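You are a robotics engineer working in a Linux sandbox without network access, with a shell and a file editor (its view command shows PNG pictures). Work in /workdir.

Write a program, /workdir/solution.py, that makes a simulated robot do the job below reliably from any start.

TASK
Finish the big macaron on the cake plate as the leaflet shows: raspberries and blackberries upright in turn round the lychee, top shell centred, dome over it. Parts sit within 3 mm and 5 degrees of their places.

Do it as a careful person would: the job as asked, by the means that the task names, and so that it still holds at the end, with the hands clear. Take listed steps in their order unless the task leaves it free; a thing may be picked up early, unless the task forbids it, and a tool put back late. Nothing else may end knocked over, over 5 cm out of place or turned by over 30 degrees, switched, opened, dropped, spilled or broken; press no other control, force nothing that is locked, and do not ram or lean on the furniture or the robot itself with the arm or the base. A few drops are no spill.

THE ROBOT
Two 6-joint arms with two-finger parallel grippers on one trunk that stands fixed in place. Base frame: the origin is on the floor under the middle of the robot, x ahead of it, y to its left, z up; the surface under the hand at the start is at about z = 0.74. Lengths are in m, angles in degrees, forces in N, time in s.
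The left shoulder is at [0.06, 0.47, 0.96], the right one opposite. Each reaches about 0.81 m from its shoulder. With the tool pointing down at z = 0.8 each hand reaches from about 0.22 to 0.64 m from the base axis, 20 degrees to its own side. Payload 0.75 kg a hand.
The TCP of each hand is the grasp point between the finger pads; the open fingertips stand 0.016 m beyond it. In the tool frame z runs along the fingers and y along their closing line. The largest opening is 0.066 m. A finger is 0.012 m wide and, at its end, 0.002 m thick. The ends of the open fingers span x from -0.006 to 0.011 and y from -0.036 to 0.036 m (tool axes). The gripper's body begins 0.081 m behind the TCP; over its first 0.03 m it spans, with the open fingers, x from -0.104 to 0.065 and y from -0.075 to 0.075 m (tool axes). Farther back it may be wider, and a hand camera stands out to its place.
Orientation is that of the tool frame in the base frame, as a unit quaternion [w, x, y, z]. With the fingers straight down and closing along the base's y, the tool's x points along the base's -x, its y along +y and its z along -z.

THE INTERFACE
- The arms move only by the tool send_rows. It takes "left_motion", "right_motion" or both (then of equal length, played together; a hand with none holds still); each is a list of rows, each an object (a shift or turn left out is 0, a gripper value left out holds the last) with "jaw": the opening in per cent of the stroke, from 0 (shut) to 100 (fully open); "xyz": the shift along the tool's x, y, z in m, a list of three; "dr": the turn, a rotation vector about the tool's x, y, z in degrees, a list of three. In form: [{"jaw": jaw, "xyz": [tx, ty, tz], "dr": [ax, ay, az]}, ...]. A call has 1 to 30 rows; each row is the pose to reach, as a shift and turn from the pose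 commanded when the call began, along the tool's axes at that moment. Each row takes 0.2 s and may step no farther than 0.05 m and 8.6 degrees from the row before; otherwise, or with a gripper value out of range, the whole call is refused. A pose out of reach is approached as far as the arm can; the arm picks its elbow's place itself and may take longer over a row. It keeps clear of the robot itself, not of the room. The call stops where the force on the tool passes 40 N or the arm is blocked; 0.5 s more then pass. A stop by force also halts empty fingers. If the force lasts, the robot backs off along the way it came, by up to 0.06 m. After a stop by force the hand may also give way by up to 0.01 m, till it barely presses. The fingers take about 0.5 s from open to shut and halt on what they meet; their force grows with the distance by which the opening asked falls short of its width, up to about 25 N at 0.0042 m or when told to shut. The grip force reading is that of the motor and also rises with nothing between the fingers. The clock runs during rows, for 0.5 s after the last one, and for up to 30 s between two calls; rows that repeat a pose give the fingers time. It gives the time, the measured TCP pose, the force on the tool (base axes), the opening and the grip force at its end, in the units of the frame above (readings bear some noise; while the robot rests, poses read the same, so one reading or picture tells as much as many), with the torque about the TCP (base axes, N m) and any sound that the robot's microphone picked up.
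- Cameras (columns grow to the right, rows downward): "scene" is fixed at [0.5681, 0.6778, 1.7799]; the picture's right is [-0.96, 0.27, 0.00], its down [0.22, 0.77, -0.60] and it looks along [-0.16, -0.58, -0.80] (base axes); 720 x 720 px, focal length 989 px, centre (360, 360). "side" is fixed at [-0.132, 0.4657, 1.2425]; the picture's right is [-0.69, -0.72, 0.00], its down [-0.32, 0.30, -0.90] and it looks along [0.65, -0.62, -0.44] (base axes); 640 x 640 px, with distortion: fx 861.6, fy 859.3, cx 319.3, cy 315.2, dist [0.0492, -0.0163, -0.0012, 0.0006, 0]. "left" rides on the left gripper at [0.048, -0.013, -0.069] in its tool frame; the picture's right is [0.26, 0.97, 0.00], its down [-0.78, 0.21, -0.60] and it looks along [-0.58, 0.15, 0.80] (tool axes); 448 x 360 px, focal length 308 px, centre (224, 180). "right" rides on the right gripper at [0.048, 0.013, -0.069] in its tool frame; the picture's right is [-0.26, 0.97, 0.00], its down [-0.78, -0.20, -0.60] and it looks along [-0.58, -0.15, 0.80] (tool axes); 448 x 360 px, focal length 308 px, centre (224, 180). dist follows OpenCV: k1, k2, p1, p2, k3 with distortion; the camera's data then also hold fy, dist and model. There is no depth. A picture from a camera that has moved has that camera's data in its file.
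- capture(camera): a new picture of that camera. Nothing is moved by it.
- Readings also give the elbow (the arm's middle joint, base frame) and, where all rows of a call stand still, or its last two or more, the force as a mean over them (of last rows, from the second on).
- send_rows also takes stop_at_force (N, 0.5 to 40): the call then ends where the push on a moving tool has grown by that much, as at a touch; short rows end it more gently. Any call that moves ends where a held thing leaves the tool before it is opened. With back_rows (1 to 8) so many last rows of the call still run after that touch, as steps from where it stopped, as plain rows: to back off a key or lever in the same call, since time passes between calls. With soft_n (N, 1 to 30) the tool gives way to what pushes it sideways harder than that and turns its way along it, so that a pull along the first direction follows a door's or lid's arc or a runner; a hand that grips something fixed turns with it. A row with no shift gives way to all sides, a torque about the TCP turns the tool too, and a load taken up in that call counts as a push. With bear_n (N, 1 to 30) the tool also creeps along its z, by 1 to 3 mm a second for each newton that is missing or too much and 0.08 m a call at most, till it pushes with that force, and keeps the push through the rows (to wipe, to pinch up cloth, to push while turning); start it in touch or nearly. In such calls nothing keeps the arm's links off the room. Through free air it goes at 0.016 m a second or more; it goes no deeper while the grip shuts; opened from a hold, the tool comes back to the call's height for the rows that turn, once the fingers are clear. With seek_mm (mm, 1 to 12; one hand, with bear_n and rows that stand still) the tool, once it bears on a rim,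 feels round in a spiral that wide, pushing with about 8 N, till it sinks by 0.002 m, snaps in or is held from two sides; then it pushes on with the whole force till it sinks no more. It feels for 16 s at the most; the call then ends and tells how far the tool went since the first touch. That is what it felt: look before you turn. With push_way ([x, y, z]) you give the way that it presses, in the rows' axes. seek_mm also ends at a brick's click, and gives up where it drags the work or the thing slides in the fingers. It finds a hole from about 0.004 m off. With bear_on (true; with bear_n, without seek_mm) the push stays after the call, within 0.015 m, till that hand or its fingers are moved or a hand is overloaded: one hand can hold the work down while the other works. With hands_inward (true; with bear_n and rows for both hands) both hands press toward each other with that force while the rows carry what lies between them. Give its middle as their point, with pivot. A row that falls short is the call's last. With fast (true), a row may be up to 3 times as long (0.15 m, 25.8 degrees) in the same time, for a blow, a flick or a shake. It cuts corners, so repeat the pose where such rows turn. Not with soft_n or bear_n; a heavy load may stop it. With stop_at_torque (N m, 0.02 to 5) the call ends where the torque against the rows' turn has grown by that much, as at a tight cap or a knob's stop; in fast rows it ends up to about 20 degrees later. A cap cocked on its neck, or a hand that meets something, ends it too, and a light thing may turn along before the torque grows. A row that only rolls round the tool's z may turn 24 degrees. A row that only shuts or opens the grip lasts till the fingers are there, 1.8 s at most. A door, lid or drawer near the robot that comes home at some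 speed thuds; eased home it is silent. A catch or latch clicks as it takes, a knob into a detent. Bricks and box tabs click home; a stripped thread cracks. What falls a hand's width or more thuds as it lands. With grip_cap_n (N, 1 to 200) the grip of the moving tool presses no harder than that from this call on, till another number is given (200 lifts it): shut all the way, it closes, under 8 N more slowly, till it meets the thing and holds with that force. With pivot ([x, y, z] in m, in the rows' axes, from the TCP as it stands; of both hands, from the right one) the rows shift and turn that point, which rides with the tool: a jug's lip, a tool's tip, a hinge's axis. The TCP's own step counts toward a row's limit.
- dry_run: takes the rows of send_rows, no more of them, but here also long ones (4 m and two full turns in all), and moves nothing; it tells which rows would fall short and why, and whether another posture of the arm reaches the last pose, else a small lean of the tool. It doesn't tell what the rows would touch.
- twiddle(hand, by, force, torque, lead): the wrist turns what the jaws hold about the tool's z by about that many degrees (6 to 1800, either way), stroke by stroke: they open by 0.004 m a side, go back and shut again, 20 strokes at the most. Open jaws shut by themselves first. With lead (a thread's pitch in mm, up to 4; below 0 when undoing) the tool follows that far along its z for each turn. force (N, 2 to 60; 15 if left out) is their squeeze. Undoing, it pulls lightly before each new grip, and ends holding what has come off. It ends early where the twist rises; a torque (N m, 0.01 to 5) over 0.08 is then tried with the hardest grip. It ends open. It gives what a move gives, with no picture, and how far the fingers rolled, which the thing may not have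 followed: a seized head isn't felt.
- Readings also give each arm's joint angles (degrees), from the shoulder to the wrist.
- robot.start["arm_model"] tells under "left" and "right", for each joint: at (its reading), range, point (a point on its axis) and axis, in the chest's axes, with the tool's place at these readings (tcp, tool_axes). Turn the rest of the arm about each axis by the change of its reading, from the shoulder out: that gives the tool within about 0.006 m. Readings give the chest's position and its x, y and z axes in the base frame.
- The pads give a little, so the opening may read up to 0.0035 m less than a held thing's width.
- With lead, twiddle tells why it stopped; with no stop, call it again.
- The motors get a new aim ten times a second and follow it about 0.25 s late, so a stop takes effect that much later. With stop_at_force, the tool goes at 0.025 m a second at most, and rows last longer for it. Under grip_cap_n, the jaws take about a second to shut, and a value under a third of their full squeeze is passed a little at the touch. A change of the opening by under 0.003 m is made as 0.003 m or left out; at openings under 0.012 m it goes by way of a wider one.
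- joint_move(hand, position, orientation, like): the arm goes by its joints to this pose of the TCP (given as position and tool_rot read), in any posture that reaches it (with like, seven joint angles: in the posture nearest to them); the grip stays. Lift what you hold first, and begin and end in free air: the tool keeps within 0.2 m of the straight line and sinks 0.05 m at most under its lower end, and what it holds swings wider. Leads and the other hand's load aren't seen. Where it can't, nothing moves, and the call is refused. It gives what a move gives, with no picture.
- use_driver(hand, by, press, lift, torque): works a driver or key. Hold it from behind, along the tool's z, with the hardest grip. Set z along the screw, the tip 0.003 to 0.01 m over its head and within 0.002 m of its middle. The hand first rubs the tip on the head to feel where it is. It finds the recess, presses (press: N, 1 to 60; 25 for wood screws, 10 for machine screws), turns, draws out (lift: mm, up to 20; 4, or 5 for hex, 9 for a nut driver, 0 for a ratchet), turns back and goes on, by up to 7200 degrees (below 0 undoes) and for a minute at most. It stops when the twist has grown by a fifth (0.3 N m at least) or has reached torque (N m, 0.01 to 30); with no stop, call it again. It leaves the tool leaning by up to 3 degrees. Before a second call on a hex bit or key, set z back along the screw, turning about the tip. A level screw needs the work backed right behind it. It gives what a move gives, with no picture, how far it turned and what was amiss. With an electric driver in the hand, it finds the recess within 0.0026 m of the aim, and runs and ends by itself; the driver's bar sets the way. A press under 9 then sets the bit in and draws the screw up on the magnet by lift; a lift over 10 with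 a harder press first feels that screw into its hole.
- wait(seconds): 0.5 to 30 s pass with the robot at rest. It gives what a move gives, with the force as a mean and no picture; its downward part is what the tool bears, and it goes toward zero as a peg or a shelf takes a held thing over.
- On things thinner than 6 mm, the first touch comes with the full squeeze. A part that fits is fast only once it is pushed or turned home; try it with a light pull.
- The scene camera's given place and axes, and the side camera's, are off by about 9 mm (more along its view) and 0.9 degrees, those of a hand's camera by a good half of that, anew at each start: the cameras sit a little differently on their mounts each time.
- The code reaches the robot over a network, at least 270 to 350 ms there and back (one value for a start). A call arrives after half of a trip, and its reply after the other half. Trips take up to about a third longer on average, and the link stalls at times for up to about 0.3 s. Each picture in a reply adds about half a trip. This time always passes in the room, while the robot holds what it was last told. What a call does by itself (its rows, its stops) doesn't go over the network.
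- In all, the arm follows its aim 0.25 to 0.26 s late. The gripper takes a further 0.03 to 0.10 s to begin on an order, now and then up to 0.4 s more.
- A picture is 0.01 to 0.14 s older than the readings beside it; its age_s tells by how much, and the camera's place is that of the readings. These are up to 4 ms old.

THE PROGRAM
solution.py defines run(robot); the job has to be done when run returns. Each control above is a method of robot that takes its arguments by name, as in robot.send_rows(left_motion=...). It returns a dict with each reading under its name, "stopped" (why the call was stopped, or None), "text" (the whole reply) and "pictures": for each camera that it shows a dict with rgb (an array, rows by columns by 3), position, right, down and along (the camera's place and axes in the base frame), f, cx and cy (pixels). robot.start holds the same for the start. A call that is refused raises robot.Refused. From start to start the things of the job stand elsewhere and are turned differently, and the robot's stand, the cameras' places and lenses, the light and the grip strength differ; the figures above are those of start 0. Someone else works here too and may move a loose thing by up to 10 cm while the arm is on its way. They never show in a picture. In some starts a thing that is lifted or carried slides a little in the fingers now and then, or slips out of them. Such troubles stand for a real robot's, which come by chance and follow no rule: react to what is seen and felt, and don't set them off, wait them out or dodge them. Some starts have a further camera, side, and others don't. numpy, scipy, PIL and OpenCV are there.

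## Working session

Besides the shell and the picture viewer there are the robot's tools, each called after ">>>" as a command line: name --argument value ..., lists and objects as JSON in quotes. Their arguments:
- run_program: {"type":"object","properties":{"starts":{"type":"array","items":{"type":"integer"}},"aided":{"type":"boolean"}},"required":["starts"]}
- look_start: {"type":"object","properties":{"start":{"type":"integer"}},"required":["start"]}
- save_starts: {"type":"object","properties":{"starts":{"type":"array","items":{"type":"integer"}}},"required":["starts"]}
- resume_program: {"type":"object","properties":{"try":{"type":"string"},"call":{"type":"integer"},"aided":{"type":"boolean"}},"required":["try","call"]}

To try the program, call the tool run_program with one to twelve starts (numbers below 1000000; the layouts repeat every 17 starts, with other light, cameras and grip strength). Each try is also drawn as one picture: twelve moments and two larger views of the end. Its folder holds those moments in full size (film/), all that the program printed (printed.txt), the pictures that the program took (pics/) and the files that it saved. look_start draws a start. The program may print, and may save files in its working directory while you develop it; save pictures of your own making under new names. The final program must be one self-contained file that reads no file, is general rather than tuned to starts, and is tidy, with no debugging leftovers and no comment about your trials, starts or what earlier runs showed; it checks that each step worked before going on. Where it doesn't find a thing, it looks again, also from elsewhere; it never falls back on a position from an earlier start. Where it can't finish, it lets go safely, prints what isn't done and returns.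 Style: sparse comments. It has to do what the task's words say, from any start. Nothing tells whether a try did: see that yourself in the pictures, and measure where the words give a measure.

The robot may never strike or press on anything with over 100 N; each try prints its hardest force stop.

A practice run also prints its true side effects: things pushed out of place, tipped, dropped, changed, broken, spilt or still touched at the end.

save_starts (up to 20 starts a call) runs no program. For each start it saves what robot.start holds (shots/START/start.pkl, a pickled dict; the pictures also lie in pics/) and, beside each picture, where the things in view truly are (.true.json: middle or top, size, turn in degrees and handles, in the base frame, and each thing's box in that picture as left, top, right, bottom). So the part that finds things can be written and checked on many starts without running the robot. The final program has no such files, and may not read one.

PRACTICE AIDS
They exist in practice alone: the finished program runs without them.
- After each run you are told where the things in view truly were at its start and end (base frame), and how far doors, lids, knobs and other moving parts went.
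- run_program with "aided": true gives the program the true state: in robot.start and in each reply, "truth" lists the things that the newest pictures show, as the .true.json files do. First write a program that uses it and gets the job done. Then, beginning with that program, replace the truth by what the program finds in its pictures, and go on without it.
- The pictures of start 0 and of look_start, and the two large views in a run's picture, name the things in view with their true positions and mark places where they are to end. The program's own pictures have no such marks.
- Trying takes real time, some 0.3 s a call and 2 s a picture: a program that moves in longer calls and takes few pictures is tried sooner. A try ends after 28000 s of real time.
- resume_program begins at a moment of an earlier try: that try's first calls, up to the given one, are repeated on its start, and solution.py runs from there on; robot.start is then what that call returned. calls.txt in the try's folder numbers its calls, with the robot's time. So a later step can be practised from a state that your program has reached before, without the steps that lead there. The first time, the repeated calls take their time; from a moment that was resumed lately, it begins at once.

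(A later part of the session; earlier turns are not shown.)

```bash
cd /workdir; cat src/e_table.py src/f_plan.py
```

```text
# Seats on the plate: eight wells, then the lychee's well, the top shell's place and the dome's.
SEATS = np.vstack([WELLS + UP * WELL_FLOOR, np.outer([WELL_FLOOR, 0.051, 0.010], UP)])
CENTRE, TOP, COVER = 8, 9, 10
HOVER = 0.028
STOCK = {SHELL: 1, DOME: 1, RASPBERRY: 4, BLACKBERRY: 4, LYCHEE: 1}
FIELD, FIELD_HALF, FIELD_STEP = np.array([0.5, -0.05]), 0.5, 0.004
LEAFLET_WIDTH, LEAFLET_TOP, LEAFLET_SLOPE = 0.42, 1.005, 0.506


def level(R):
    return turn(UP * rad(bearing(R[:, 0])))


def outside(a, b):
    """Signed distance to the corner where both a and b are negative."""
    return np.hypot(np.maximum(a, 0), np.maximum(b, 0)) + np.minimum(np.maximum(a, b), 0)


class Table:
    """The map of what stands on the table."""

    def __init__(self):
        self.plate = self.dish = self.leaflet = self.wood = None
        self.loose, self.seated, self.vanished = [], {}, []

    def parts(self):
        return self.loose + list(self.seated.values())

    def things(self):
        return self.parts() + ([self.plate] if self.plate else [])

    def lacking(self):
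        """The kinds of which not all parts are on the map."""
        return [kind for kind, count in STOCK.items() if sum(part.kind is kind for part in self.parts()) < count]

    def seat(self, k):
        return self.plate.p + self.plate.R @ SEATS[k]

    def on_plate(self, p, radius=PLATE.radius):
        return self.plate is not None and gap(p, self.plate.p) < radius

    def on_cream(self, p):
        return self.on_plate(p, 0.047)

    def at_plate(self, part):
        return self.on_plate(part.p, PLATE.radius + part.kind.radius)

    def stray_lids(self):
        """What has come down on the plate amiss, and has to come off so that the rest can be checked."""
        return [part for part in self.loose if part.kind is DOME and self.at_plate(part)
                or part.kind is SHELL and 0.006 < gap(part.p, self.plate.p) < PLATE.radius]

    def riders(self):
        return [part for part in self.parts() if self.on_plate(part.p)]

    def move_plate(self, p, R):
        for part in self.riders():
            part.p = p + R @ self.plate.R.T @ (part.p - self.plate.p)
        self.plate.p, self.plate.R = p, R

    def beyond_dish(self, points):
        """How far the points lie outside the dish, seen from above."""
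        if self.dish is None:
            return np.ones(len(points))
        return outside(*(np.abs((points - self.dish.p) @ self.dish.R)[:, :2].T - 0.071)) - 0.014

    def floor(self, kind, p):
        """The height at which a thing at p stands."""
        if kind.grip is None:
            return TABLE
        if not self.on_plate(p):
            return DISH_FLOOR if self.beyond_dish(p[None])[0] < 0 else TABLE
        if kind not in FRUIT:
            return self.seat(TOP if kind is SHELL else COVER)[2]
        return self.plate.p[2] + (WELL_FLOOR + 0.002 if self.on_cream(p) else 0.017 if self.on_plate(p, 0.062) else 0.010)

    def lowest(self, p):
        """How far above p the fingertips have to stay."""
        return 0.003 + (self.plate.p[2] + CREAM_TOP - p[2] if self.on_cream(p) else 0)

    def headroom(self, kind, p):
        """How much higher than usual a part at p is taken, so that the fingertips stay above the cream."""
        return max(0.0, self.lowest(p) - kind.grip.low)

    def lift(self, part):
        """How far a part is raised before it is carried off."""
        return max(HOVER, part.kind.grip.hover * self.at_plate(part))

    def before_leaflet(self, points):
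        """Distance from the points to the leaflet, negative behind its face."""
        if self.leaflet is None:
            return np.ones(len(points))
        ahead, aside, height = ((points - self.leaflet.p) @ self.leaflet.R).T
        return np.max([(LEAFLET_SLOPE * height - ahead) / np.hypot(1, LEAFLET_SLOPE),
                       np.abs(aside) - LEAFLET_WIDTH / 2, points[:, 2] - LEAFLET_TOP], axis=0)

    def room(self, points, gripped=None):
        """The least distance from the points to anything, beyond the margin which that thing needs."""
        x, y, z = points.T
        beyond = self.beyond_dish(points)
        room = min(z.min() - TABLE - 0.003, self.before_leaflet(points).min() - 0.008,
                   np.maximum(x - TRUNK_FRONT, z - TRUNK_TOP).min() - 0.012, np.maximum(y + 0.51, z - 0.83).min(),
                   outside(beyond, z - DISH_FLOOR).min() - 0.003,
                   outside(np.abs(beyond + 0.002) - 0.002, z - TABLE - 0.011).min() - 0.002)
        for thing in self.things():
            kind = thing.kind
            low = points[z < thing.p[2] + kind.height + 0.03]
            low = (low - thing.base()) @ thing.R if kind in LIDS else low - thing.p
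            r, height = norm(low[:, :2], axis=1), low[:, 2]
            if not len(r) or r.min() > kind.radius + 0.04:
                continue
            margin = 0.0 if thing is gripped or self.on_plate(thing.p) else 0.003 + 0.1 * kind.radius
            for radius, top, rounding in kind.solids[int(thing is gripped):]:
                room = min(room, outside(r - radius + rounding, height - top + rounding).min() - rounding - margin)
        return room

    def bare(self, p, radius):
        """Whether the table top was seen to be empty all round p."""
        column, row = np.int32((p[:2] - FIELD + FIELD_HALF) / FIELD_STEP)
        n = int(radius / FIELD_STEP)
        return n <= min(row, column) and self.wood[row - n:row + n + 1, column - n:column + n + 1].mean() > 0.85

    def read_ground(self, views):
        """Maps the bare table top and the leaflet's foot, a straight border with paper behind it."""
        wood, seen, borders = 0, 0, []
        for view in views:
            colours = (ramp(view.rg + view.gb, -0.22, -0.12) * ramp(np.abs(view.rg), 0.16, 0.1) * ramp(view.green, 0.3, 0.5),
                       PLATE.colour(view) * ramp(view.green, 0.7, 0.95))
            (near, valid, grid), (paper, _, _) = (view.from_above(colour, FIELD, FIELD_HALF, TABLE, FIELD_STEP)
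                                                  for colour in colours)
            wood, seen = wood + near, seen + valid
            borders.append(np.roll(near, 2, 1) * np.roll(paper, -2, 1))
        self.wood, border = wood / np.maximum(seen, 0.5), np.max(borders, axis=0)
        for thing in filter(None, (self.dish, self.plate)):
            border[norm(grid[..., :2] - thing.p[:2], axis=-1) < 1.25 * thing.kind.blob] = 0
        evidence = np.float32(border * ramp(grid[..., 0], 0.95, 0.8) - np.roll(self.wood, -8, 1))
        best, middle = 0.08, (len(border) - 1) / 2
        for yaw in range(-30, 31):
            turned = cv2.warpAffine(evidence, cv2.getRotationMatrix2D((middle, middle), yaw, 1), evidence.shape)
            score = cv2.blur(turned, (3, int(LEAFLET_WIDTH / FIELD_STEP)), borderType=cv2.BORDER_CONSTANT) * LEAFLET_WIDTH
            if score.max() > best:
                best, R = score.max(), turn(UP * rad(yaw))
                row, column = np.unravel_index(score.argmax(), score.shape)
                self.leaflet = Thing(None, at(FIELD, TABLE) + R @ [column - middle, row - middle, 0] * FIELD_STEP, R)
        dbg('leaflet', best, self.leaflet and (self.leaflet.p, bearing(self.leaflet.R[:, 0])))

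    def stood(self, view, kind, p):
        """A thing that was sighted at p, moved along the line of sight till it stands on the floor there."""
        z = self.floor(kind, p)
        return Thing(kind, at(view.slide(p + UP * kind.middle, z + kind.middle), z))

    def leanings(self, view, kind, p):
        """The poses, on the line of sight to p, in which a lid may rest on the plate or lean against it."""
        outward = turn(UP * rad(bearing(p - self.plate.p)))
        for lean, floor in [(0, self.floor(kind, self.plate.p))] + [(rad(lean), TABLE) for lean in (0, 12, 24, 34)]:
            z = floor + kind.middle * np.cos(lean) + kind.radius * np.sin(lean)
            yield Thing(kind, view.slide(p + UP * kind.middle, z) - UP * kind.middle, outward @ turn([0, lean, 0]))

    def fit_lid(self, view, kind, centre, half):
        """The best fit of a lid, upright or leaning, within half of a centre near the plate."""
        fits = (view.fit(kind.outlines, pose.base(), pose.R, 0.3 * kind.blob + MM, 0.006, 6)
                for p in view.blobs(kind, centre, half, TABLE + 0.012, 3) for pose in self.leanings(view, kind, p))
        return max((match for match in fits if match.good(0.4) and view.coloured(kind, match.thing(kind).p) > 0.4),
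                   key=Match.merit, default=None)

    def sightings(self, view, kind):
        """The things of one kind that a view shows, each with its fit."""
        z = TABLE + 0.002 * (kind.grip is not None)
        for match in view.find(kind, view.middle(), 0.45, z, 0.005, 14 if kind in FRUIT else 4):
            thing = Thing(kind, match.p if kind is SHELL else self.stood(view, kind, match.p).p, level(match.R))
            if not (kind in LIDS and self.at_plate(thing)):
                yield thing, match
        match = kind in LIDS and self.plate and self.fit_lid(view, kind, self.plate.p, PLATE.radius + kind.radius + 0.01)
        if match and self.on_plate(match.thing(kind).p, PLATE.radius + kind.radius + 0.01):
            yield match.thing(kind), match

    def candidates(self, views, kind):
        """Sightings of one kind over all views, the most trustworthy first."""
        found = [(match.merit() * view.scale(match.p) ** 0.3, thing)
                 for view in views for thing, match in self.sightings(view, kind)]
        things = [thing for _, thing in sorted(found, key=lambda entry: -entry[0])]
        return [thing for thing in things if self.before_leaflet(thing.p[None])[0] > -0.01
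                and TRUNK_FRONT < thing.p[0] < 0.79 and -0.56 < thing.p[1] < 0.4
                and not any(other.kind is kind and gap(other.p, thing.p) < 0.012 for other in self.vanished)]

    def read(self, views):
        """Draws the map anew from pictures; the fruit on the plate rides along with it."""
        self.loose = [part for part in self.loose if part.kind in FRUIT and self.on_plate(part.p)]
        for again in (False, True):
            plate = next(iter(self.candidates(views, PLATE)), None)
            if plate and self.plate:
                self.move_plate(plate.p, self.plate.R)
            self.plate = self.plate or plate
            dishes = [dish for dish in self.candidates(views, DISH) if not self.on_plate(dish.p, 0.12)]
            self.dish = next(iter(dishes), self.dish)
            if not again:
                self.read_ground(views)
        for kind in self.lacking():
            for thing in self.candidates(views, kind):
                if kind in self.lacking() and (kind in LIDS or all(gap(thing.p, other.p) > other.kind.radius + 0.007
                                                                   for other in self.things())):
                    self.loose.append(thing)

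    def fit_plate(self, view, search=False, rise=0.0015, lean=0.1, drift=0.02):
        """The plate's pose from its rim, the cream's edge and the empty wells."""
        view = view.without(self.parts())
        body = [PLATE.outlines[0], CREAM_EDGE]
        wells = [edge for k, edge in enumerate(WELL_EDGES) if k not in self.seated]
        match = view.fit(body, self.plate.p, self.plate.R, 0.02 if search else 0.005, rise, lean, drift=drift)
        yaws = np.arange(-20, 21, 5) if search and len(wells) > 1 else [0]
        return max((view.fit(body + wells, match.p, turn(UP * rad(yaw)) @ match.R, 0.002, rise, lean,
                             3 if search else 0.5, drift) for yaw in yaws), key=Match.merit)

    def track_plate(self, view, held=None, search=False, drift=0.02):
        """Puts the plate's place right: True if that worked, False if it is gone, None if the view can't tell.

        Through the dome's glass the top shell tells the place.
        """
        view = view.without([held] if held else [])
        domes = [part for part in self.riders() + [held] if part and part.kind is DOME]
        if domes and TOP in self.seated:
            shell = Outline((self.seated[TOP].points() - self.plate.p) @ self.plate.R, 72, unpink=0.03)
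            match = view.without(domes).fit([shell], self.plate.p, self.plate.R, 0.02 if search else 0.005, 0.0005,
                                            drift=drift)
        else:
            match = self.fit_plate(view, search, min(drift, 0.0015), drift=drift)
        dbg(' plate', (match.p - self.plate.p) * 1e3, bearing((match.R @ self.plate.R.T)[:, 0]), match.seen, match.support)
        if match.good(0.08) and abs(match.p[2] - TABLE) < 0.008:
            self.move_plate(match.p, level(match.R))
            return True
        return None if match.seen < 0.15 or match.support > 0.35 else False

    def sight(self, view, thing, half=0.0, reach=0.004):
        """The part as the view shows it, within half of its place, or None."""
        kind, z = thing.kind, thing.p[2]
        view = view.without(other for other in self.parts()
                            if other is not thing and norm(other.centre() - view.p) < norm(thing.centre() - view.p))
        starts = [thing] + [Thing(kind, p, thing.R) for p in (view.blobs(kind, thing.p, half, z, 3) if half else [])]
        if kind is LYCHEE and self.on_cream(thing.p):
            if angle((view.p - thing.p) / norm(view.p - thing.p), UP) > 28:
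                return thing
            match = view.scan(LYCHEE_ON_CREAM, thing.p, 0.0035)
            dbg(' scan', (match.p - thing.p) * 1e3, match.seen, match.support)
            return match.thing(kind) if match.support > 0.42 else None
        match = Match(thing.p, thing.R)
        if kind not in BERRIES or not self.on_cream(thing.p):
            R, lean = np.eye(3) if kind is SHELL and thing.lean() < 4 else thing.R, 2.5 * (kind is SHELL)
            match = max((view.fit(kind.outlines, start.base(), R, reach, reach, lean) for start in starts), key=Match.merit)
        seen = match.thing(kind) if match.good() else None
        if seen and kind is not SHELL:
            seen.p = view.settle(kind, seen.p, z)
        dbg(' outline', kind.name, seen and (seen.p - thing.p) * 1e3, (match.p[2] - z) * 1e3, match.seen, match.support, seen and view.coloured(kind, seen.p))
        for start in ([seen] if seen else starts[:2]) if kind in BERRIES else []:
            pattern = BerryPatch(view, start.centre()).pose(0.0015 if seen else 0.004, thing.R)
            dbg(' pattern', kind.name, (pattern.thing(kind).p - thing.p) * 1e3, pattern.thing(kind).lean(), pattern.seen, pattern.support, view.coloured(kind, pattern.thing(kind).p))
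            if pattern.support > 0.3:
                place = at(view.slide(pattern.thing(kind).centre(), z + kind.middle), z)
                seen = Thing(kind, seen.p if seen else place, pattern.R)
                break
        near = seen and norm(seen.p - thing.p) < half + 0.006
        return seen if near and view.coloured(kind, seen.p) > 0.3 else None

    def find_strays(self, view):
        """Adds the parts that lie on the plate or right beside it but are not on the map."""
        for kind in self.lacking():
            z = self.floor(kind, self.plate.p)
            for p in view.without(self.riders()).blobs(kind, self.plate.p, PLATE.radius + 0.012, z, 5):
                seen = kind in self.lacking() and self.sight(view, self.stood(view, kind, p))
                if seen and all(norm(seen.centre() - other.centre()) > 0.015 for other in self.parts()):
                    self.loose.append(seen)


# How much wider than a part the jaws may stand to take it, and what that costs.
APPROACHES = ((0.018, 0), (0.012, 1.5), (0.007, 4))
TILTS = (0, 6, 12, 17, 22, 26, 30, 34, 38, 42, 46, 50)
RIGHTING_TILTS = sorted(range(-46, 57, 6), key=abs)

# A place to put a part: a seat on the plate, or a resting place on the way.
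Goal = namedtuple("Goal", "p seat cost", defaults=(None, 0.0))
# How the tool stands over a part, and how much wider than the part the jaws are.
Stance = namedtuple("Stance", "cost yaw tilt spare", defaults=(0, 0, 0))
# One pick and one put by one arm.
Leg = namedtuple("Leg", "cost arm thing pick goal put", defaults=(None,) * 5)
Attempt = namedtuple("Attempt", "arm p stance")


def watch_offset(R, hover):
    """From where a part is looked at: above it and drawn back along the fingers."""
    return UP * hover - at(R[:, 2], 0) * min(hover, HOVER) * 1.2


def cheapest(options):
    return min(options, key=lambda option: option.cost)


class Planner:
    """Chooses arm, tilt and yaw for moving a part, given the map as it is now and the attempts that failed."""

    def __init__(self, table, arms, failures):
        self.table, self.arms, self.failures, self.known = table, arms, failures, {}

    def stance_at(self, arm, thing, pose, yaw, tilt, picking):
        """What it costs to take or leave the thing in that pose with the tool standing so."""
        grip, R = thing.kind.grip, facing(yaw, tilt)
        hover, lift = (HOVER, self.table.lift(pose)) if picking else (grip.hover, grip.hover)
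        tool = pose.anchor() + UP * self.table.headroom(thing.kind, pose.p) - R @ grip.base(tilt)
        postures = []
        for offset in (UP * 0, UP * hover / 2, UP * lift, watch_offset(R, hover)):
            postures.append(arm.joints_for(tool + offset, R, exact=False))
            if postures[-1] is None:
                return Stance(np.inf)
        there = copy.copy(self.table)
        there.loose = [other for other in there.loose if other is not thing] + [pose]
        wrist, elbow = min(q[4] for q in postures), postures[0][2]
        cost = 2 * ramp(wrist, rad(35), rad(10)) ** 2 + (1.5 if picking else 3) * ramp(elbow, rad(65), rad(25)) ** 2
        for spare, extra in APPROACHES if picking else ((grip.release, 0),):
            room = min(there.room(arm.outline(q, grip.width + spare), pose) for q in postures)
            if room >= 0:
                return Stance(cost + extra + 2 * ramp(room, 0.004, 0) ** 2, yaw, tilt, spare)
        return Stance(np.inf)

    def stance(self, arm, thing, pose, tilt, picking):
        """The cheapest stance at this tilt; the jaws close across the part's axis."""
        p, axis = pose.p, pose.axis()
        key = (arm.side, id(thing), tuple(p), tilt, picking, tuple(axis))
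            yaws = bearing(p - arm.chain.shoulder) + np.arange(-150, 151, 6)
            skews = np.abs([facing(yaw)[:, 1] @ axis for yaw in yaws])
            costs = ((yaws - yaws.mean()) / 70) ** 2 * (1 + abs(tilt) / 20) + (skews / 0.12) ** 2
            for failure in self.failures:
                if failure.arm is arm and gap(failure.p, p) < 0.015 and abs(failure.stance.tilt - tilt) < 3:
                    costs += 2 * (np.abs(wrap(yaws - failure.stance.yaw)) < 15)
            best = Stance(np.inf)
            for cost, yaw in sorted(zip(costs[skews < 0.4], yaws[skews < 0.4])):
                if cost >= best.cost:
                    break
                option = self.stance_at(arm, thing, pose, yaw, tilt, picking)
                best = cheapest([best, option._replace(cost=option.cost + cost)])
            self.known[key] = best

    def leg(self, thing, source, goals, limit=np.inf):
        """The cheapest way to take the thing, standing or leaning like source, and set it upright at a goal."""
        leaning, axis, best = source.lean() > LEANING, source.axis(), Leg(limit)
        goals = [goal for goal in goals if all(other is thing or gap(other.p, goal.p) > other.kind.radius
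                                               + thing.kind.radius for other in self.table.loose)]
        for tilt, arm in itertools.product(RIGHTING_TILTS if leaning else TILTS, self.arms):
            if (tilt / 17) ** 2 >= best.cost:
                break
            pick = self.stance(arm, thing, source, tilt, True)
            for put_tilt, goal in itertools.product(RIGHTING_TILTS if leaning else [tilt], goals):
                left = angle(facing(0, put_tilt) @ facing(pick.yaw, tilt).T @ axis, UP)
                cost = pick.cost + (max(abs(tilt), abs(put_tilt)) / 17) ** 2 + (left / 6) ** 2 + goal.cost
                if cost < best.cost and left < (27 if goal.seat is None and thing.kind in BERRIES else 12):
                    put = self.stance(arm, thing, Thing(thing.kind, goal.p), put_tilt, False)
                    best = cheapest([best, Leg(cost + put.cost, arm, thing, pick, goal, put)])
        return best if best.arm else Leg(np.inf)

    def resting_places(self, thing):
        """Free places where a part can wait, the nearest first: in the dish if it fits, else on the table."""
        table, kind, goals = self.table, thing.kind, []
        if kind in FRUIT and table.dish:
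            spots = itertools.product(np.linspace(-0.054, 0.054, 5), repeat=2)
            goals += [Goal(at(table.dish.p + table.dish.R @ [x, y, 0], DISH_FLOOR), cost=2.5) for x, y in spots]
        spots = [np.array([x, y, TABLE]) for x in np.arange(0.26, 0.6, 0.04) for y in np.arange(-0.38, 0.15, 0.04)]
        goals += [Goal(spot, cost=12.0) for spot in spots if table.bare(spot, kind.radius + 0.025)]
        others = [other for other in table.things() if other is not thing]
        return sorted((goal for goal in goals if gap(goal.p, thing.p) > 0.04
                       and all(gap(goal.p, other.p) > other.kind.radius + kind.radius + 0.016 for other in others)),
                      key=lambda goal: gap(goal.p, thing.p))

    def next_leg(self, things, goals):
        """The first leg of the cheapest way to get one of the things to one of the goals."""
        for thing in things:
            if thing.kind in BERRIES and thing.lean() > LYING:
                return self.righting_leg(thing)
        best = Leg(np.inf)
        for thing in things:
            best = cheapest([best, self.leg(thing, thing, goals, best.cost)])
        total = best.cost
        for thing in things:
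            def stretch(place):
                return sum(max(0.55, min(max(gap(arm.chain.shoulder, p) for p in (place.p, end)) for arm in self.arms))
                           for end in (thing.p, goals[0].p))

            places = sorted(self.resting_places(thing), key=stretch) if total > 2.5 else []
            for cost in sorted({place.cost for place in places}):
                for place in [place for place in places if place.cost == cost][:3]:
                    first = self.leg(thing, thing, [place], total)
                    second = self.leg(thing, Thing(thing.kind, place.p), goals, total - first.cost) if first.arm else first
                    if first.cost + second.cost < total:
                        best, total = first, first.cost + second.cost
        return best

    def righting_leg(self, berry):
        """Stands a lying berry up, or else lays it down where and as one of the hands can do that."""
        places = sorted(self.resting_places(berry),
                        key=lambda place: min(abs(gap(place.p, arm.chain.shoulder) - 0.47) for arm in self.arms))
        places = [place for cost in {place.cost for place in places} for place in [p for p in places if p.cost == cost][:6]]
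        best = self.leg(berry, berry, ([] if self.table.on_plate(berry.p) else [Goal(berry.p)]) + places)
        for place, arm, way in itertools.product(places if best.arm is None else [], self.arms, (0, 180)):
            head = bearing(place.p - arm.chain.shoulder) + way
            laid = Thing(berry.kind, place.p, turn(UP * rad(head)) @ turn([0, rad(115), 0]))
            second = self.leg(berry, laid, [Goal(place.p)], best.cost)
            for carrier, tilt in itertools.product(self.arms if second.arm else [], TILTS):
                pick = self.stance(carrier, berry, berry, tilt, True)
                put = self.stance_at(carrier, berry, laid, pick.yaw + head - bearing(berry.R[:, 2]), tilt, False)
                cost = pick.cost + put.cost + (tilt / 17) ** 2 + second.cost
                best = cheapest([best, Leg(cost, carrier, berry, pick, place, put)])
        return best

    def way_back(self, leg):
        """A leg that sets the part in the hand down again: where it was taken, or else beside the plate."""
        for place in self.resting_places(leg.thing) if self.table.at_plate(leg.thing) else []:
            put = self.stance(leg.arm, leg.thing, Thing(leg.thing.kind, place.p), leg.put.tilt, False)
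            if put.cost < 8:
                return leg._replace(goal=place, put=put)
        return leg._replace(goal=Goal(leg.thing.p), put=leg.pick)

    def clearance(self, arm, q, width):
        """The room that the hand and its load have in a posture."""
        points = arm.outline(q, width)
        return self.table.room(np.vstack([points, arm.carried(q).hull()]) if arm.load else points)

    def route(self, arm, goal, width):
        """Joint waypoints to the goal posture, no higher than it takes to keep clear of everything."""
        ends = [(arm.pose(q)[0], self.clearance(arm, q, width)) for q in (arm.q, goal)]
        best = (-np.inf, None)
        for rise in (0, 0.015, 0.03, 0.05, 0.07, 0.1, 0.13, 0.17, 0.22):
            z = min(p[2] for p, _ in ends) + rise
            path, slack, least = [arm.q, arm.raised(arm.q, z), arm.raised(goal, z), goal], np.inf, np.inf
            for a, b in zip(path, path[1:]):
                for q in np.linspace(a, b, int(np.abs(b - a).max() / rad(2)) + 2):
                    wanted = min(0.012, *(near + 0.15 * norm(arm.pose(q)[0] - p) for p, near in ends))
                    room = self.clearance(arm, q, width)
                    slack, least = min(slack, room - wanted), min(least, room)
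            if slack > best[0] + 1e-4 and (slack > -0.004 or least > 0):
                best = (slack, [b for a, b in zip(path, path[1:]) if np.abs(b - a).max() > 1e-6])
            if slack > -0.001:
                break
        if best[1] is None:
            raise Trouble(f"no clear way for the {arm.side} arm")
        return best[1]

    def viewpoint(self, target, options):
        """The first of the options (arm, aside, tilt, distance) that aims a camera at the target from free air."""
        for arm, aside, tilt, distance in options:
            offset, axes = arm.camera_on_tool(arm.mount)
            R = facing(bearing(target - arm.chain.shoulder) + aside, tilt)
            q = arm.joints_for(target - R @ (offset + axes[:, 2] * distance), R)
            if q is not None and self.clearance(arm, q, STROKE) > 0.025:
                return arm, q
        return None, None

    def lookout(self, leg, view):
        """A posture near the goal from which much of the plate shows past the wide part in the hand."""
        arm, kind, best = leg.arm, leg.thing.kind, (-np.inf, None)
        for tilt, back, aside, rise in itertools.product({leg.put.tilt, 0}, (0, 0.04, 0.08), (0, -0.05, 0.05), (0, 0.03)):
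            R, shift = facing(leg.put.yaw, tilt), turn(UP * rad(leg.put.yaw)) @ [-back, aside, rise]
            q = arm.joints_for(leg.goal.p + UP * (kind.middle + kind.grip.hover) + shift - R @ arm.load.centre, R)
            if q is not None and self.clearance(arm, q, arm.width) > 0.012:
                trial = copy.copy(view)
                trial.motors = q - arm.joint_error
                trial = arm.place_camera(trial).without([arm.carried(q)] + self.table.parts())
                merit = trial.shows(self.table.plate.points()).mean() - 1.5 * norm(shift) - abs(tilt - leg.put.tilt) / 300
                best = max(best, (merit, q), key=lambda option: option[0])
        return best[1]
```

```bash
cd /workdir; cat src/b_things.py src/d_arm.py
```

```text
TABLE = 0.740
DISH_FLOOR = TABLE + 0.004
TRUNK_FRONT, TRUNK_TOP = 0.168, 0.87
WELL_RING, WELL_FLOOR, CREAM_TOP = 0.03205, 0.030, 0.035
STROKE, PAD_X, TIP_Z = 0.066, 0.0033, 0.0167
LEANING, LYING = 10, 40


def lathe(profile, n=48):
    """Surface points of a round thing from (radius, height) pairs in mm."""
    profile = np.array(profile, float)
    return (ring(n) * profile[:, :1, None] + UP * profile[:, 1:, None]).reshape(-1, 3) * MM


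def ramp(value, low, high):
    return np.clip((value - low) / (high - low), 0, 1)


class Outline:
    """A convex outline, sampled at count points, with the picture channels that may rise across it and by how much."""

    def __init__(self, points, count, **rises):
        self.points, self.count, self.rises = points, count, rises


class Grip:
    """How a part is held, in mm: its width, the fingertips' height on it, how deep it sits between the pads, how
    much wider the jaws go to let go, and how high above its place it arrives and is let go. The force is in N."""

    def __init__(self, *sizes, force):
        self.width, self.low, self.depth, self.release, self.hover, self.drop = np.array(sizes) * MM
        self.force = force

    def base(self, tilt):
        """Where the base of the upright part lies in the tool frame."""
        height = self.low + 0.005 * abs(np.sin(rad(tilt))) + self.depth * np.cos(rad(tilt))
        return np.array([PAD_X, 0, TIP_Z - self.depth]) - facing(0, tilt)[2] * height


class Kind:
    """A sort of part. solids are (radius, top, rounding) in mm, the gripped one first;
    blob and middle are the radius and height of the patch that has its colour."""

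    def __init__(self, name, solids, blob, middle, colour, outlines, grip=None, yaws=(0,)):
        self.name, self.colour, self.outlines, self.grip, self.yaws = name, colour, outlines, grip, yaws
        self.solids, self.blob, self.middle = np.array(solids) * MM, blob * MM, middle * MM
        self.radius, self.height = self.solids[:, :2].max(0)
        radius, top, rounding = solids[-1]
        self.hull = lathe([(radius, 0), (radius, top - rounding), (radius - rounding, top), (radius / 2, 0)], 24)


class Thing:
    """A part on the map: p is the point of the floor under its centre, R its turn about that centre."""

    def __init__(self, kind, p, R=np.eye(3)):
        self.kind, self.p, self.R = kind, p, R

    def centre(self):
        return self.p + UP * self.kind.middle

    def base(self):
        return self.centre() - self.R[:, 2] * self.kind.middle

    def anchor(self):
        """Where an upright part would stand that is gripped at the same spot."""
        grip = self.kind.grip
        return self.p + (self.R[:, 2] - UP) * max(0.0, grip.low + grip.depth - self.kind.middle)

    def points(self):
        return self.kind.outlines[0].points @ self.R.T + self.base()

    def hull(self):
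        return self.kind.hull @ self.R.T + self.base()

    def lean(self):
        return angle(self.R[:, 2], UP)

    def axis(self):
        """Its axis, as far as the grip has to allow for it."""
        return self.R[:, 2] if self.lean() > LEANING else UP


BERRY_SHAPE = lathe([(6.7, 0.4), (7.9, 2), (8.6, 3.6), (9.0, 5), (9.3, 8), (9.14, 10.8), (8.65, 13.3),
                     (7.85, 15.5), (6.75, 17.4), (5.4, 18.9), (3.8, 20.1), (1.5, 20.9)], 32)
LYCHEE_SHAPE = lathe([(10.3, 0.4), (11.8, 2.3), (12.7, 4.2), (13.3, 6), (13.7, 9.5), (13.4, 11.6),
                      (12.5, 13.8), (11.0, 16), (9.1, 18), (7.5, 19)], 32)
SHELL_SHAPE = lathe([(45.5, 0.5), (45.9, 4), (45, 8), (39, 11.5), (30, 14)], 72)
ROSE_SHAPE = lathe([(11.9, 17), (13.15, 22), (13.8, 28), (9.2, 33)])
KNOB_SHAPE = lathe([(10.6, 92.2), (11.6, 103), (11.6, 114), (10.35, 116)])
DISH_SHAPE = np.vstack([lathe([(14, 11), (13, 2)], 32) + corner for corner in ring(4, np.pi / 4) * 0.1004])
WELLS = ring(8) * WELL_RING
BERRY_GRIP = Grip(18.2, 4.8, 3, 7, 28, 1.5, force=4)

RASPBERRY = Kind("raspberry", [(9.4, 21, 9)], 9.5, 10, lambda v: ramp(v.rg, 0.4, 0.7),
                 [Outline(BERRY_SHAPE, 48, green=0.13)], BERRY_GRIP)
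BLACKBERRY = Kind("blackberry", [(9.4, 21, 9)], 9.5, 10,
                  lambda v: ramp(v.green, 0.75, 0.5) * ramp(v.rg, 0.3, 0.12) * ramp(v.gb, -0.08, -0.2),
                  [Outline(BERRY_SHAPE, 48, green=0.13)], BERRY_GRIP)
LYCHEE = Kind("lychee", [(13.7, 19, 8)], 13.7, 10,
              lambda v: ramp(v.gb, -0.31, -0.22) * ramp(v.rg, -0.05, -0.11) * ramp(v.green, 0.6, 0.9),
              [Outline(LYCHEE_SHAPE, 48, cool=0.022, warm=0.1)], Grip(26.5, 5.5, 3, 5, 28, 1.5, force=4))
SHELL = Kind("top shell", [(14, 33, 4), (46, 16, 8)], 46, 8, lambda v: ramp(v.rg - v.gb, 0.33, 0.5),
             [Outline(SHELL_SHAPE, 72, unpink=0.06), Outline(ROSE_SHAPE, 40, unred=0.1)],
             Grip(26, 19, 6, 12, 20, 3, force=5))
DOME = Kind("dome", [(12, 116, 2), (66, 93, 40)], 12, 107, lambda v: ramp(v.gb, 0.12, 0.35),
            [Outline(KNOB_SHAPE, 48, cool=0.08)], Grip(22.5, 100, 7, 14, 88, 2.2, force=22))
PLATE = Kind("cake plate", [(45.5, 35, 0), (60, 17, 0), (78, 10, 0)], 78, 12,
             lambda v: ramp(v.gb, -0.07, -0.16) * ramp(v.green, 0.4, 0.6),
             [Outline(lathe([(78.05, 10.2), (77.9, 5.1)], 120), 96, warm=0.06)])
DISH = Kind("fruit dish", [(85, 4, 0)], 90, 5, PLATE.colour, [Outline(DISH_SHAPE, 96, warm=0.06)],
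            yaws=range(0, 90, 15))
BERRIES = (RASPBERRY, BLACKBERRY)
FRUIT = BERRIES + (LYCHEE,)
LIDS = (SHELL, DOME)
LYCHEE_ON_CREAM = Outline(LYCHEE_SHAPE, 64, dark=0.3)
CREAM_EDGE = Outline(lathe([(44.4, 35), (44.4, 30.8)], 96), 64, cool=0.025)
WELL_EDGES = ([Outline(lathe([(11.1, 35)], 32) + well, 20, light=0.04) for well in WELLS]
              + [Outline(lathe([(15.7, 35)], 32), 28, light=0.04)])


CAMERA_P = np.array([47.8, -12.6, -69.0]) * MM
CAMERA_R = tidy([[0.256, -0.77575, -0.57678], [0.96667, 0.2054, 0.15275], [0.0, -0.59667, 0.8025]])
# Silhouette lines of a finger in the tool frame (mm): start, direction, sampled stretch, outward side.
FINGER_LINES = [((-1.6, 0.05, 16.7), (9.9, 0, 0), (0.15, 0.85, 10), 1),
                ((-1.6, 0.05, 16.7), (-0.356, 0.098, -1), (2, 45, 24), -1),
                ((8.27, 1.86, 16.7), (0.203, 0.437, -1), (2, 35, 24), 1)]
MOUNT_SPREAD = np.array([4, 3, 5, 0.35, 0.35, 0.35])
JOINT_SPREAD = np.array([0.6, 0.7, 0.7, 1.5, 0.8, 3.0])
# A part in the hand: its centre and axes in the tool frame.
Load = namedtuple("Load", "kind centre R")
Landmark = namedtuple("Landmark", "kind p spoke")


class Trouble(Exception):
    """A step did not work out."""


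def patch(a, b, c, d, step):
    """Points over the four-sided face a-b-d-c, given in mm."""
    a, b, c, d = (np.array(corner, float) for corner in (a, b, c, d))
    u = np.linspace(0, 1, int(max(norm(b - a), norm(d - c)) / step) + 2)[:, None, None]
    v = np.linspace(0, 1, int(max(norm(c - a), norm(d - b)) / step) + 2)[:, None]
    return ((a + (b - a) * u) * (1 - v) + (c + (d - c) * u) * v).reshape(-1, 3) * MM


FINGER = np.vstack([patch((-2, 0, 16.7), (8.5, 0, 16.7), (-9, 1, -3), (12.5, 1, -3), 4),
                    patch((-2, 2, 16.7), (8.5, 2, 16.7), (-9, 10, -3), (12.5, 10.5, -3), 4),
                    patch((-9, 10, -3), (12.5, 10.5, -3), (-27, 34, -60), (25, 34, -60), 16),
                    patch((-9, 1, -3), (12.5, 1, -3), (-27, 6, -60), (25, 6, -60), 22),
                    patch((25, 8, -60), (25, 30, -60), (66, 12, -78), (66, 30, -78), 16)])
BODY = np.vstack([patch((-25, -76, -76), (25, -76, -76), (-25, 76, -76), (25, 76, -76), 20),
                  patch((42, -20, -63), (42, 20, -63), (62, -20, -74), (62, 20, -74), 16),
                  patch((-40, -24, -84), (-40, 24, -84), (-104, -24, -98), (-104, 24, -98), 20),
                  patch((-128, -24, -120), (-128, 24, -120), (-118, -24, -150), (-118, 24, -150), 25)])


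def hand_points(width):
    finger = FINGER + [0, width / 2, 0]
    return np.vstack([finger, finger * [1, -1, 1], BODY])


class Arm:
    """One arm with its camera. Poses and joint angles are the true ones, as far as they are calibrated."""

    def __init__(self, robot, side):
        self.robot, self.side = robot, side
        self.chain = Chain(robot.start, side)
        self.mirror = np.array([1, 1 if side == "left" else -1, 1])
        self.joint_error, self.mount, self.finger_mount, self.lift = np.zeros(6), np.zeros(6), np.zeros(6), 0.0
        self.drag = np.zeros((2, 6))
        self.sightings, self.landmarks = [], []
        self.wood = (0.0, None)
        self.load, self.parked = None, False
        self.read(robot.start)
        self.aim = self.motors + self.lag(self.q, 0)

    def read(self, reply):
        w, x, y, z = reply[self.side + "_tool_rot"]
        q = rad(reply[self.side + "_joint angles"])[JOINTS]
        p, R, J = self.chain.jacobian(q)
        error = np.r_[reply[self.side + "_position"] - p, turn_of(Rotation.from_quat([x, y, z, w]).as_matrix() @ R.T)]
        weight = np.repeat([0.05 * MM, rad(0.07)], 3) ** -2.0
        self.motors = q + np.linalg.solve(J.T * weight @ J + np.eye(6) / rad(0.15) ** 2, J.T * weight @ error)
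        self.width = reply[self.side + "_grip_width"]

    @property
    def q(self):
        return self.motors + self.joint_error

    def pose(self, q=None):
        p, R = self.chain.pose(self.q if q is None else q)
        return p + UP * self.lift, R

    def where(self, point):
        p, R = self.pose()
        return p + R @ point

    def joints_for(self, p, R, exact=True):
        """Joint angles for a tool pose, or None out of range; rough ones, for planning, leave more to spare."""
        p = p - UP * self.lift
        q = self.chain.seed(p, R)
        if q is not None and exact:
            q = self.chain.solve(p, R, q)
        if q is None:
            return None
        motors, (low, high), spare = np.degrees(q - self.joint_error), np.degrees(self.chain.limits).T, not exact
        ok = (np.all(motors > low + 4 + 4 * spare) and np.all(motors < high - 0.6 - 1.2 * spare)
              and motors[4] > 9 + 4 * spare and abs(motors[3]) < 112 - 14 * spare)
        return q if ok else None

    def outline(self, q, width):
        """Points on the hand and under the forearm."""
        p, R, points, _ = self.chain.frames(q)
        forearm = np.linspace(points[4], points[2], 8) - UP * 0.045
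        return np.vstack([hand_points(width) @ R.T + p, forearm]) + UP * self.lift

    def raised(self, q, z):
        """The posture q with the tool lifted to the height z, and drawn in where the reach demands it."""
        p, R = self.pose(q)
        inward = at(self.chain.shoulder - p, 0)
        options = (self.joints_for(at(p + inward * share, z), R) for share in np.arange(0, 0.4, 0.03))
        return next((option for option in options if option is not None), q) if z > p[2] else q

    def hold(self, thing):
        p, R = self.pose()
        self.load = Load(thing.kind, R.T @ (thing.centre() - p), R.T @ thing.R)

    def carried(self, q=None):
        """The part in the hand, in the base frame."""
        p, R = self.pose(q)
        return Thing(self.load.kind, p + R @ self.load.centre - UP * self.load.kind.middle, R @ self.load.R)

    def lag(self, q, way):
        """How far the command has to lead each joint that moves this way (-1, 0 or 1)."""
        p, R, points, _ = self.chain.frames(q)
        out = at(points[4] - points[1], 0)
        out /= norm(out)
        load = (0.5 * points[2] + points[4] + 0.65 * (p - 0.12 * R[:, 2]) - 2.15 * points[1]) @ out
        sag = rad([-0.05, 0.26 - 1.66 * load, -0.4, 0.0, 0.02, -0.07])
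        friction = rad([0.13, 0.26 + 0.6 * load, 0.4, 0.09, 0.21, 0.13])
        return sag + way * friction + (self.drag[0] * (1 - way) + self.drag[1] * (1 + way)) / 2

    def call(self, name, **arguments):
        try:
            reply = getattr(self.robot, name)(**arguments)
        except self.robot.Refused as refusal:
            raise Trouble(f"{name} was refused: {refusal}") from None
        self.read(reply)
        if reply["stopped"] or "short by" in reply["text"]:
            self.aim = self.motors
            raise Trouble(f"the {self.side} arm stopped: {reply['stopped'] or 'out of reach'}")

    def send(self, aims, width=None, **options):
        for first in range(0, len(aims), 30):
            p0, R0 = self.chain.pose(self.aim)
            rows = [{"xyz": (R0.T @ (p - p0)).tolist(), "dr": np.degrees(turn_of(R0.T @ R)).tolist()}
                    for p, R in map(self.chain.pose, aims[first:first + 30])]
            if width is not None:
                rows[0]["jaw"] = float(np.clip(100 * width / STROKE, 0, 100))
            self.call("send_rows", **{self.side + "_motion": rows}, **options)
            self.aim = aims[first:first + 30][-1]

    def swing(self, q):
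        """Goes to a posture in free air by the robot's own joint move, which also sets the commanded pose."""
        aim = q + self.lag(q, 0) - self.joint_error
        p, R = self.chain.pose(aim)
        x, y, z, w = Rotation.from_matrix(R).as_quat().tolist()
        self.call("joint_move", hand=self.side, position=p.tolist(), orientation=[w, x, y, z],
                  like=np.degrees(np.insert(aim, 2, 0)).tolist())
        self.aim = aim

    def follow(self, goals, pace=1.0, width=None, joints=True):
        """Runs through joint goals, easing in and out, with the joints' sag and friction made up for."""
        start = self.q
        path = [start]
        for goal in goals:
            origin = path[-1]
            rates = np.array([self.chain.jacobian(q)[2] @ (goal - origin) for q in np.linspace(origin, goal, 5)])
            size = max(norm(rates[:, :3], axis=1).max() / 0.024, norm(rates[:, 3:], axis=1).max() / rad(4.4),
                       np.abs(goal - origin).max() / rad(6))
            shares = np.linspace(0, 1, int(np.ceil(size / pace + 1e-6)) + 1)[1:]
            path += [origin + (goal - origin) * u * u * (3 - 2 * u) for u in shares]
        way, aims = np.zeros(6), []
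        for before, after in zip(path, path[1:]):
            moving = (np.abs(after - before) > rad(0.02)) & joints
            previous, way = way, np.where(moving, np.sign(after - before), way)
            if (way != previous)[:3].any():
                aims.append(before + self.lag(before, way))
            aims.append(after + self.lag(after, way))
        rest = path[-1] + self.lag(path[-1], 0)
        self.send([aim - self.joint_error for aim in aims + [aims[-1], aims[-1], rest]], width)
        short = np.clip(path[-1] - self.q, -rad(0.6), rad(0.6))
        self.drag += 0.25 * short * np.array([way < 0, way > 0])

    def solve(self, p, R):
        q = self.joints_for(p, R)
        if q is None:
            raise Trouble(f"the {self.side} arm can't reach {np.round(p, 3)}")
        return q

    def line(self, point, R, start, end):
        """Postures that take a point of the tool along a straight line."""
        return [self.solve(p - R @ point, R) for p in np.linspace(start, end, int(norm(end - start) / 0.035) + 2)]

    def bring(self, point, target, R, across, height):
        """Brings a point of the tool to a target close by; the wrist alone takes up the last bit."""
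        for attempt in itertools.count():
            miss = target - self.where(point)
            askew = norm(turn_of(self.pose()[1] @ R.T))
            slack = 1 + 0.1 * min(attempt, 8)
            if norm(miss[:2]) < across * slack and abs(miss[2]) < height * slack and askew < rad(2.5):
                return
            if attempt == 12:
                raise Trouble(f"the {self.side} hand doesn't get to its place")
            J = self.chain.jacobian(self.q)[2]
            wrist = (J[:3] + np.cross(J[3:].T, self.pose()[1] @ point).T)[:, 3:5]
            trim = np.linalg.solve(wrist[:2].T @ wrist[:2] + 0.02 ** 2 * np.eye(2), wrist[:2].T @ miss[:2])
            left = miss - wrist @ trim
            if askew + norm(trim) < rad(2.3) and abs(left[2]) < height * slack and norm(left[:2]) < across / 2:
                self.follow([self.q + np.r_[0, 0, 0, trim, 0]], joints=np.arange(6) > 2)
            else:
                self.follow([self.solve(target - R @ point, R)], 0.4)

    def set_jaws(self, width, force=None):
        options = {} if force is None else {"grip_cap_n": force}
        self.send([self.aim] * 2, width, **options)

    def camera_on_tool(self, mount):
        flip = np.diag(self.mirror)
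        return (CAMERA_P * self.mirror + mount[:3] * MM,
                flip @ CAMERA_R @ np.diag(self.mirror[[1, 0, 2]]) @ turn(rad(mount[3:])))

    def place_camera(self, view):
        """Gives a view of this arm its camera pose as now calibrated, and hides the robot in it."""
        (p, R), (offset, axes) = self.pose(view.motors + self.joint_error), self.camera_on_tool(self.mount)
        view.p, view.R = p + R @ offset, R @ axes
        view.hidden = np.zeros_like(view.hidden)
        view.hide_trunk()
        corners = np.array([np.add(start, np.multiply(way, t)) for start, way, _, _ in FINGER_LINES[1:] for t in (0, 66)])
        for side in (-1, 1):
            view.hide((corners * MM + [0, view.width / 2, 0]) * [1, side, 1] @ R.T + p)
        return view

    def look(self):
        picture = self.robot.capture(camera=self.side)["pictures"][self.side]
        self.wood = max(self.wood, wood_colour(picture["rgb"]), key=lambda wood: wood[0] + (wood[1] is not None))
        view = View(picture, self.wood[1])
        view.arm, view.motors, view.width = self, self.motors, self.width
        return self.place_camera(view)

    def calibrate_mount(self, views):
        """Finds where the camera sits on the hand from the fingers' silhouettes."""
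        def pixels(view, points, mount):
            offset, axes = self.camera_on_tool(mount)
            return view.pixels((points - offset) @ axes)

        def traces(mount):
            for view, points, way, outward in lines:
                uv = pixels(view, points, mount)
                along = pixels(view, points + 0.05 * way, mount) - uv
                yield view, points, uv, along[:, ::-1] * [outward, -outward] / norm(along, axis=1)[:, None]

        def contrast(mount):
            return sum(side * view.sample(view.channels["finger"], uv + side * 9 * normals, 0.4).sum()
                       for view, _, uv, normals in traces(mount) for side in (-1, 1))

        lines = []
        for view in map(copy.copy, views):
            view.hidden = np.zeros_like(view.hidden)
            for side in (-1, 1):
                for start, way, stretch, outward in FINGER_LINES:
                    points = (np.add(start, np.outer(np.linspace(*stretch), way)) * MM + [0, view.width / 2, 0])
                    lines.append((view, points * [1, side, 1], np.multiply(way, [MM, side * MM, MM]), side * outward))
        mount = max((np.r_[shift, 0, 0, 0] * MOUNT_SPREAD for shift in itertools.product(np.arange(-4, 5) * 0.8, repeat=3)),
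                    key=contrast)
        for span in (16, 10, 6, 3, 2):
            marks = []
            for view, points, uv, normals in traces(mount):
                edges, found, _ = view.edges("finger", uv, normals, span, 0.12)
                marks.append((view, points[found], edges[found], normals[found]))

            def misses(x):
                return np.concatenate([((pixels(view, points, x) - edges) * normals).sum(1)
                                       for view, points, edges, normals in marks] + [0.5 * x / MOUNT_SPREAD])

            result = least_squares(misses, mount, loss="cauchy", f_scale=max(0.4, span / 5), max_nfev=10)
            mount = result.x
        self.finger_mount = self.mount = mount
        return np.sum(np.abs(result.fun) < 0.7) > 55 * len(views)

    def note(self, view, kind, p, spoke, z, depth_share):
        """Keeps for the calibration the sighting of a point of known height z, at spoke from a thing's base p."""
        local, spot = (p + spoke - view.p) @ view.R, view.slide(p + spoke, z)
        known = [k for k, mark in enumerate(self.landmarks)
                 if mark.kind is kind and max(gap(mark.p, spot), gap(mark.spoke, spoke)) < 0.02]
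        if not known:
            self.landmarks.append(Landmark(kind, spot, spoke))
        landmark = known[0] if known else len(self.landmarks) - 1
        sight = np.outer(local, local) / (local @ local)
        across = 0.25 * MM + 0.001 * norm(local)
        weight = (np.eye(3) - sight) / across + sight / (across + depth_share * norm(local))
        self.sightings.append((landmark, tuple(view.motors), local, weight, z))

    def calibrate_joints(self):
        """Fits the joints' zero errors so that every landmark stays put and at its height."""
        index, postures, local, weight, z = map(np.array, zip(*self.sightings))
        postures, posture = np.unique(postures, axis=0, return_inverse=True)

        def adopt(x):
            self.joint_error, self.lift = rad(x[:6]), x[6] * MM
            self.mount = self.finger_mount + x[7:]

        def misses(x):
            adopt(x)
            offset, axes = self.camera_on_tool(self.mount)
            p, R = (np.array(part)[posture] for part in zip(*[self.pose(q + self.joint_error) for q in postures]))
            points = p + np.einsum("nij,nj->ni", R, offset + local @ axes.T) - np.outer(z, UP)
            W = weight @ (R @ axes).transpose(0, 2, 1)
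            info = (W.transpose(0, 2, 1) @ W)[:, :2]
            A, b = np.zeros((index.max() + 1, 2, 2)), np.zeros((index.max() + 1, 2, 1))
            np.add.at(A, index, info[..., :2])
            np.add.at(b, index, info @ points[..., None])
            places = np.linalg.solve(A, b)[..., 0]
            self.landmarks = [mark._replace(p=place) for mark, place in zip(self.landmarks, places)]
            points[:, :2] -= places[index]
            return np.r_[(W @ points[..., None]).ravel(), x / np.r_[JOINT_SPREAD, 1.5, 0.3, 0.3, 0.4, 0.15, 0.15, 0.15]]

        x = np.r_[np.degrees(self.joint_error), self.lift / MM, self.mount - self.finger_mount]
        misses(least_squares(misses, x, loss="soft_l1", f_scale=1.5, max_nfev=25).x)
```

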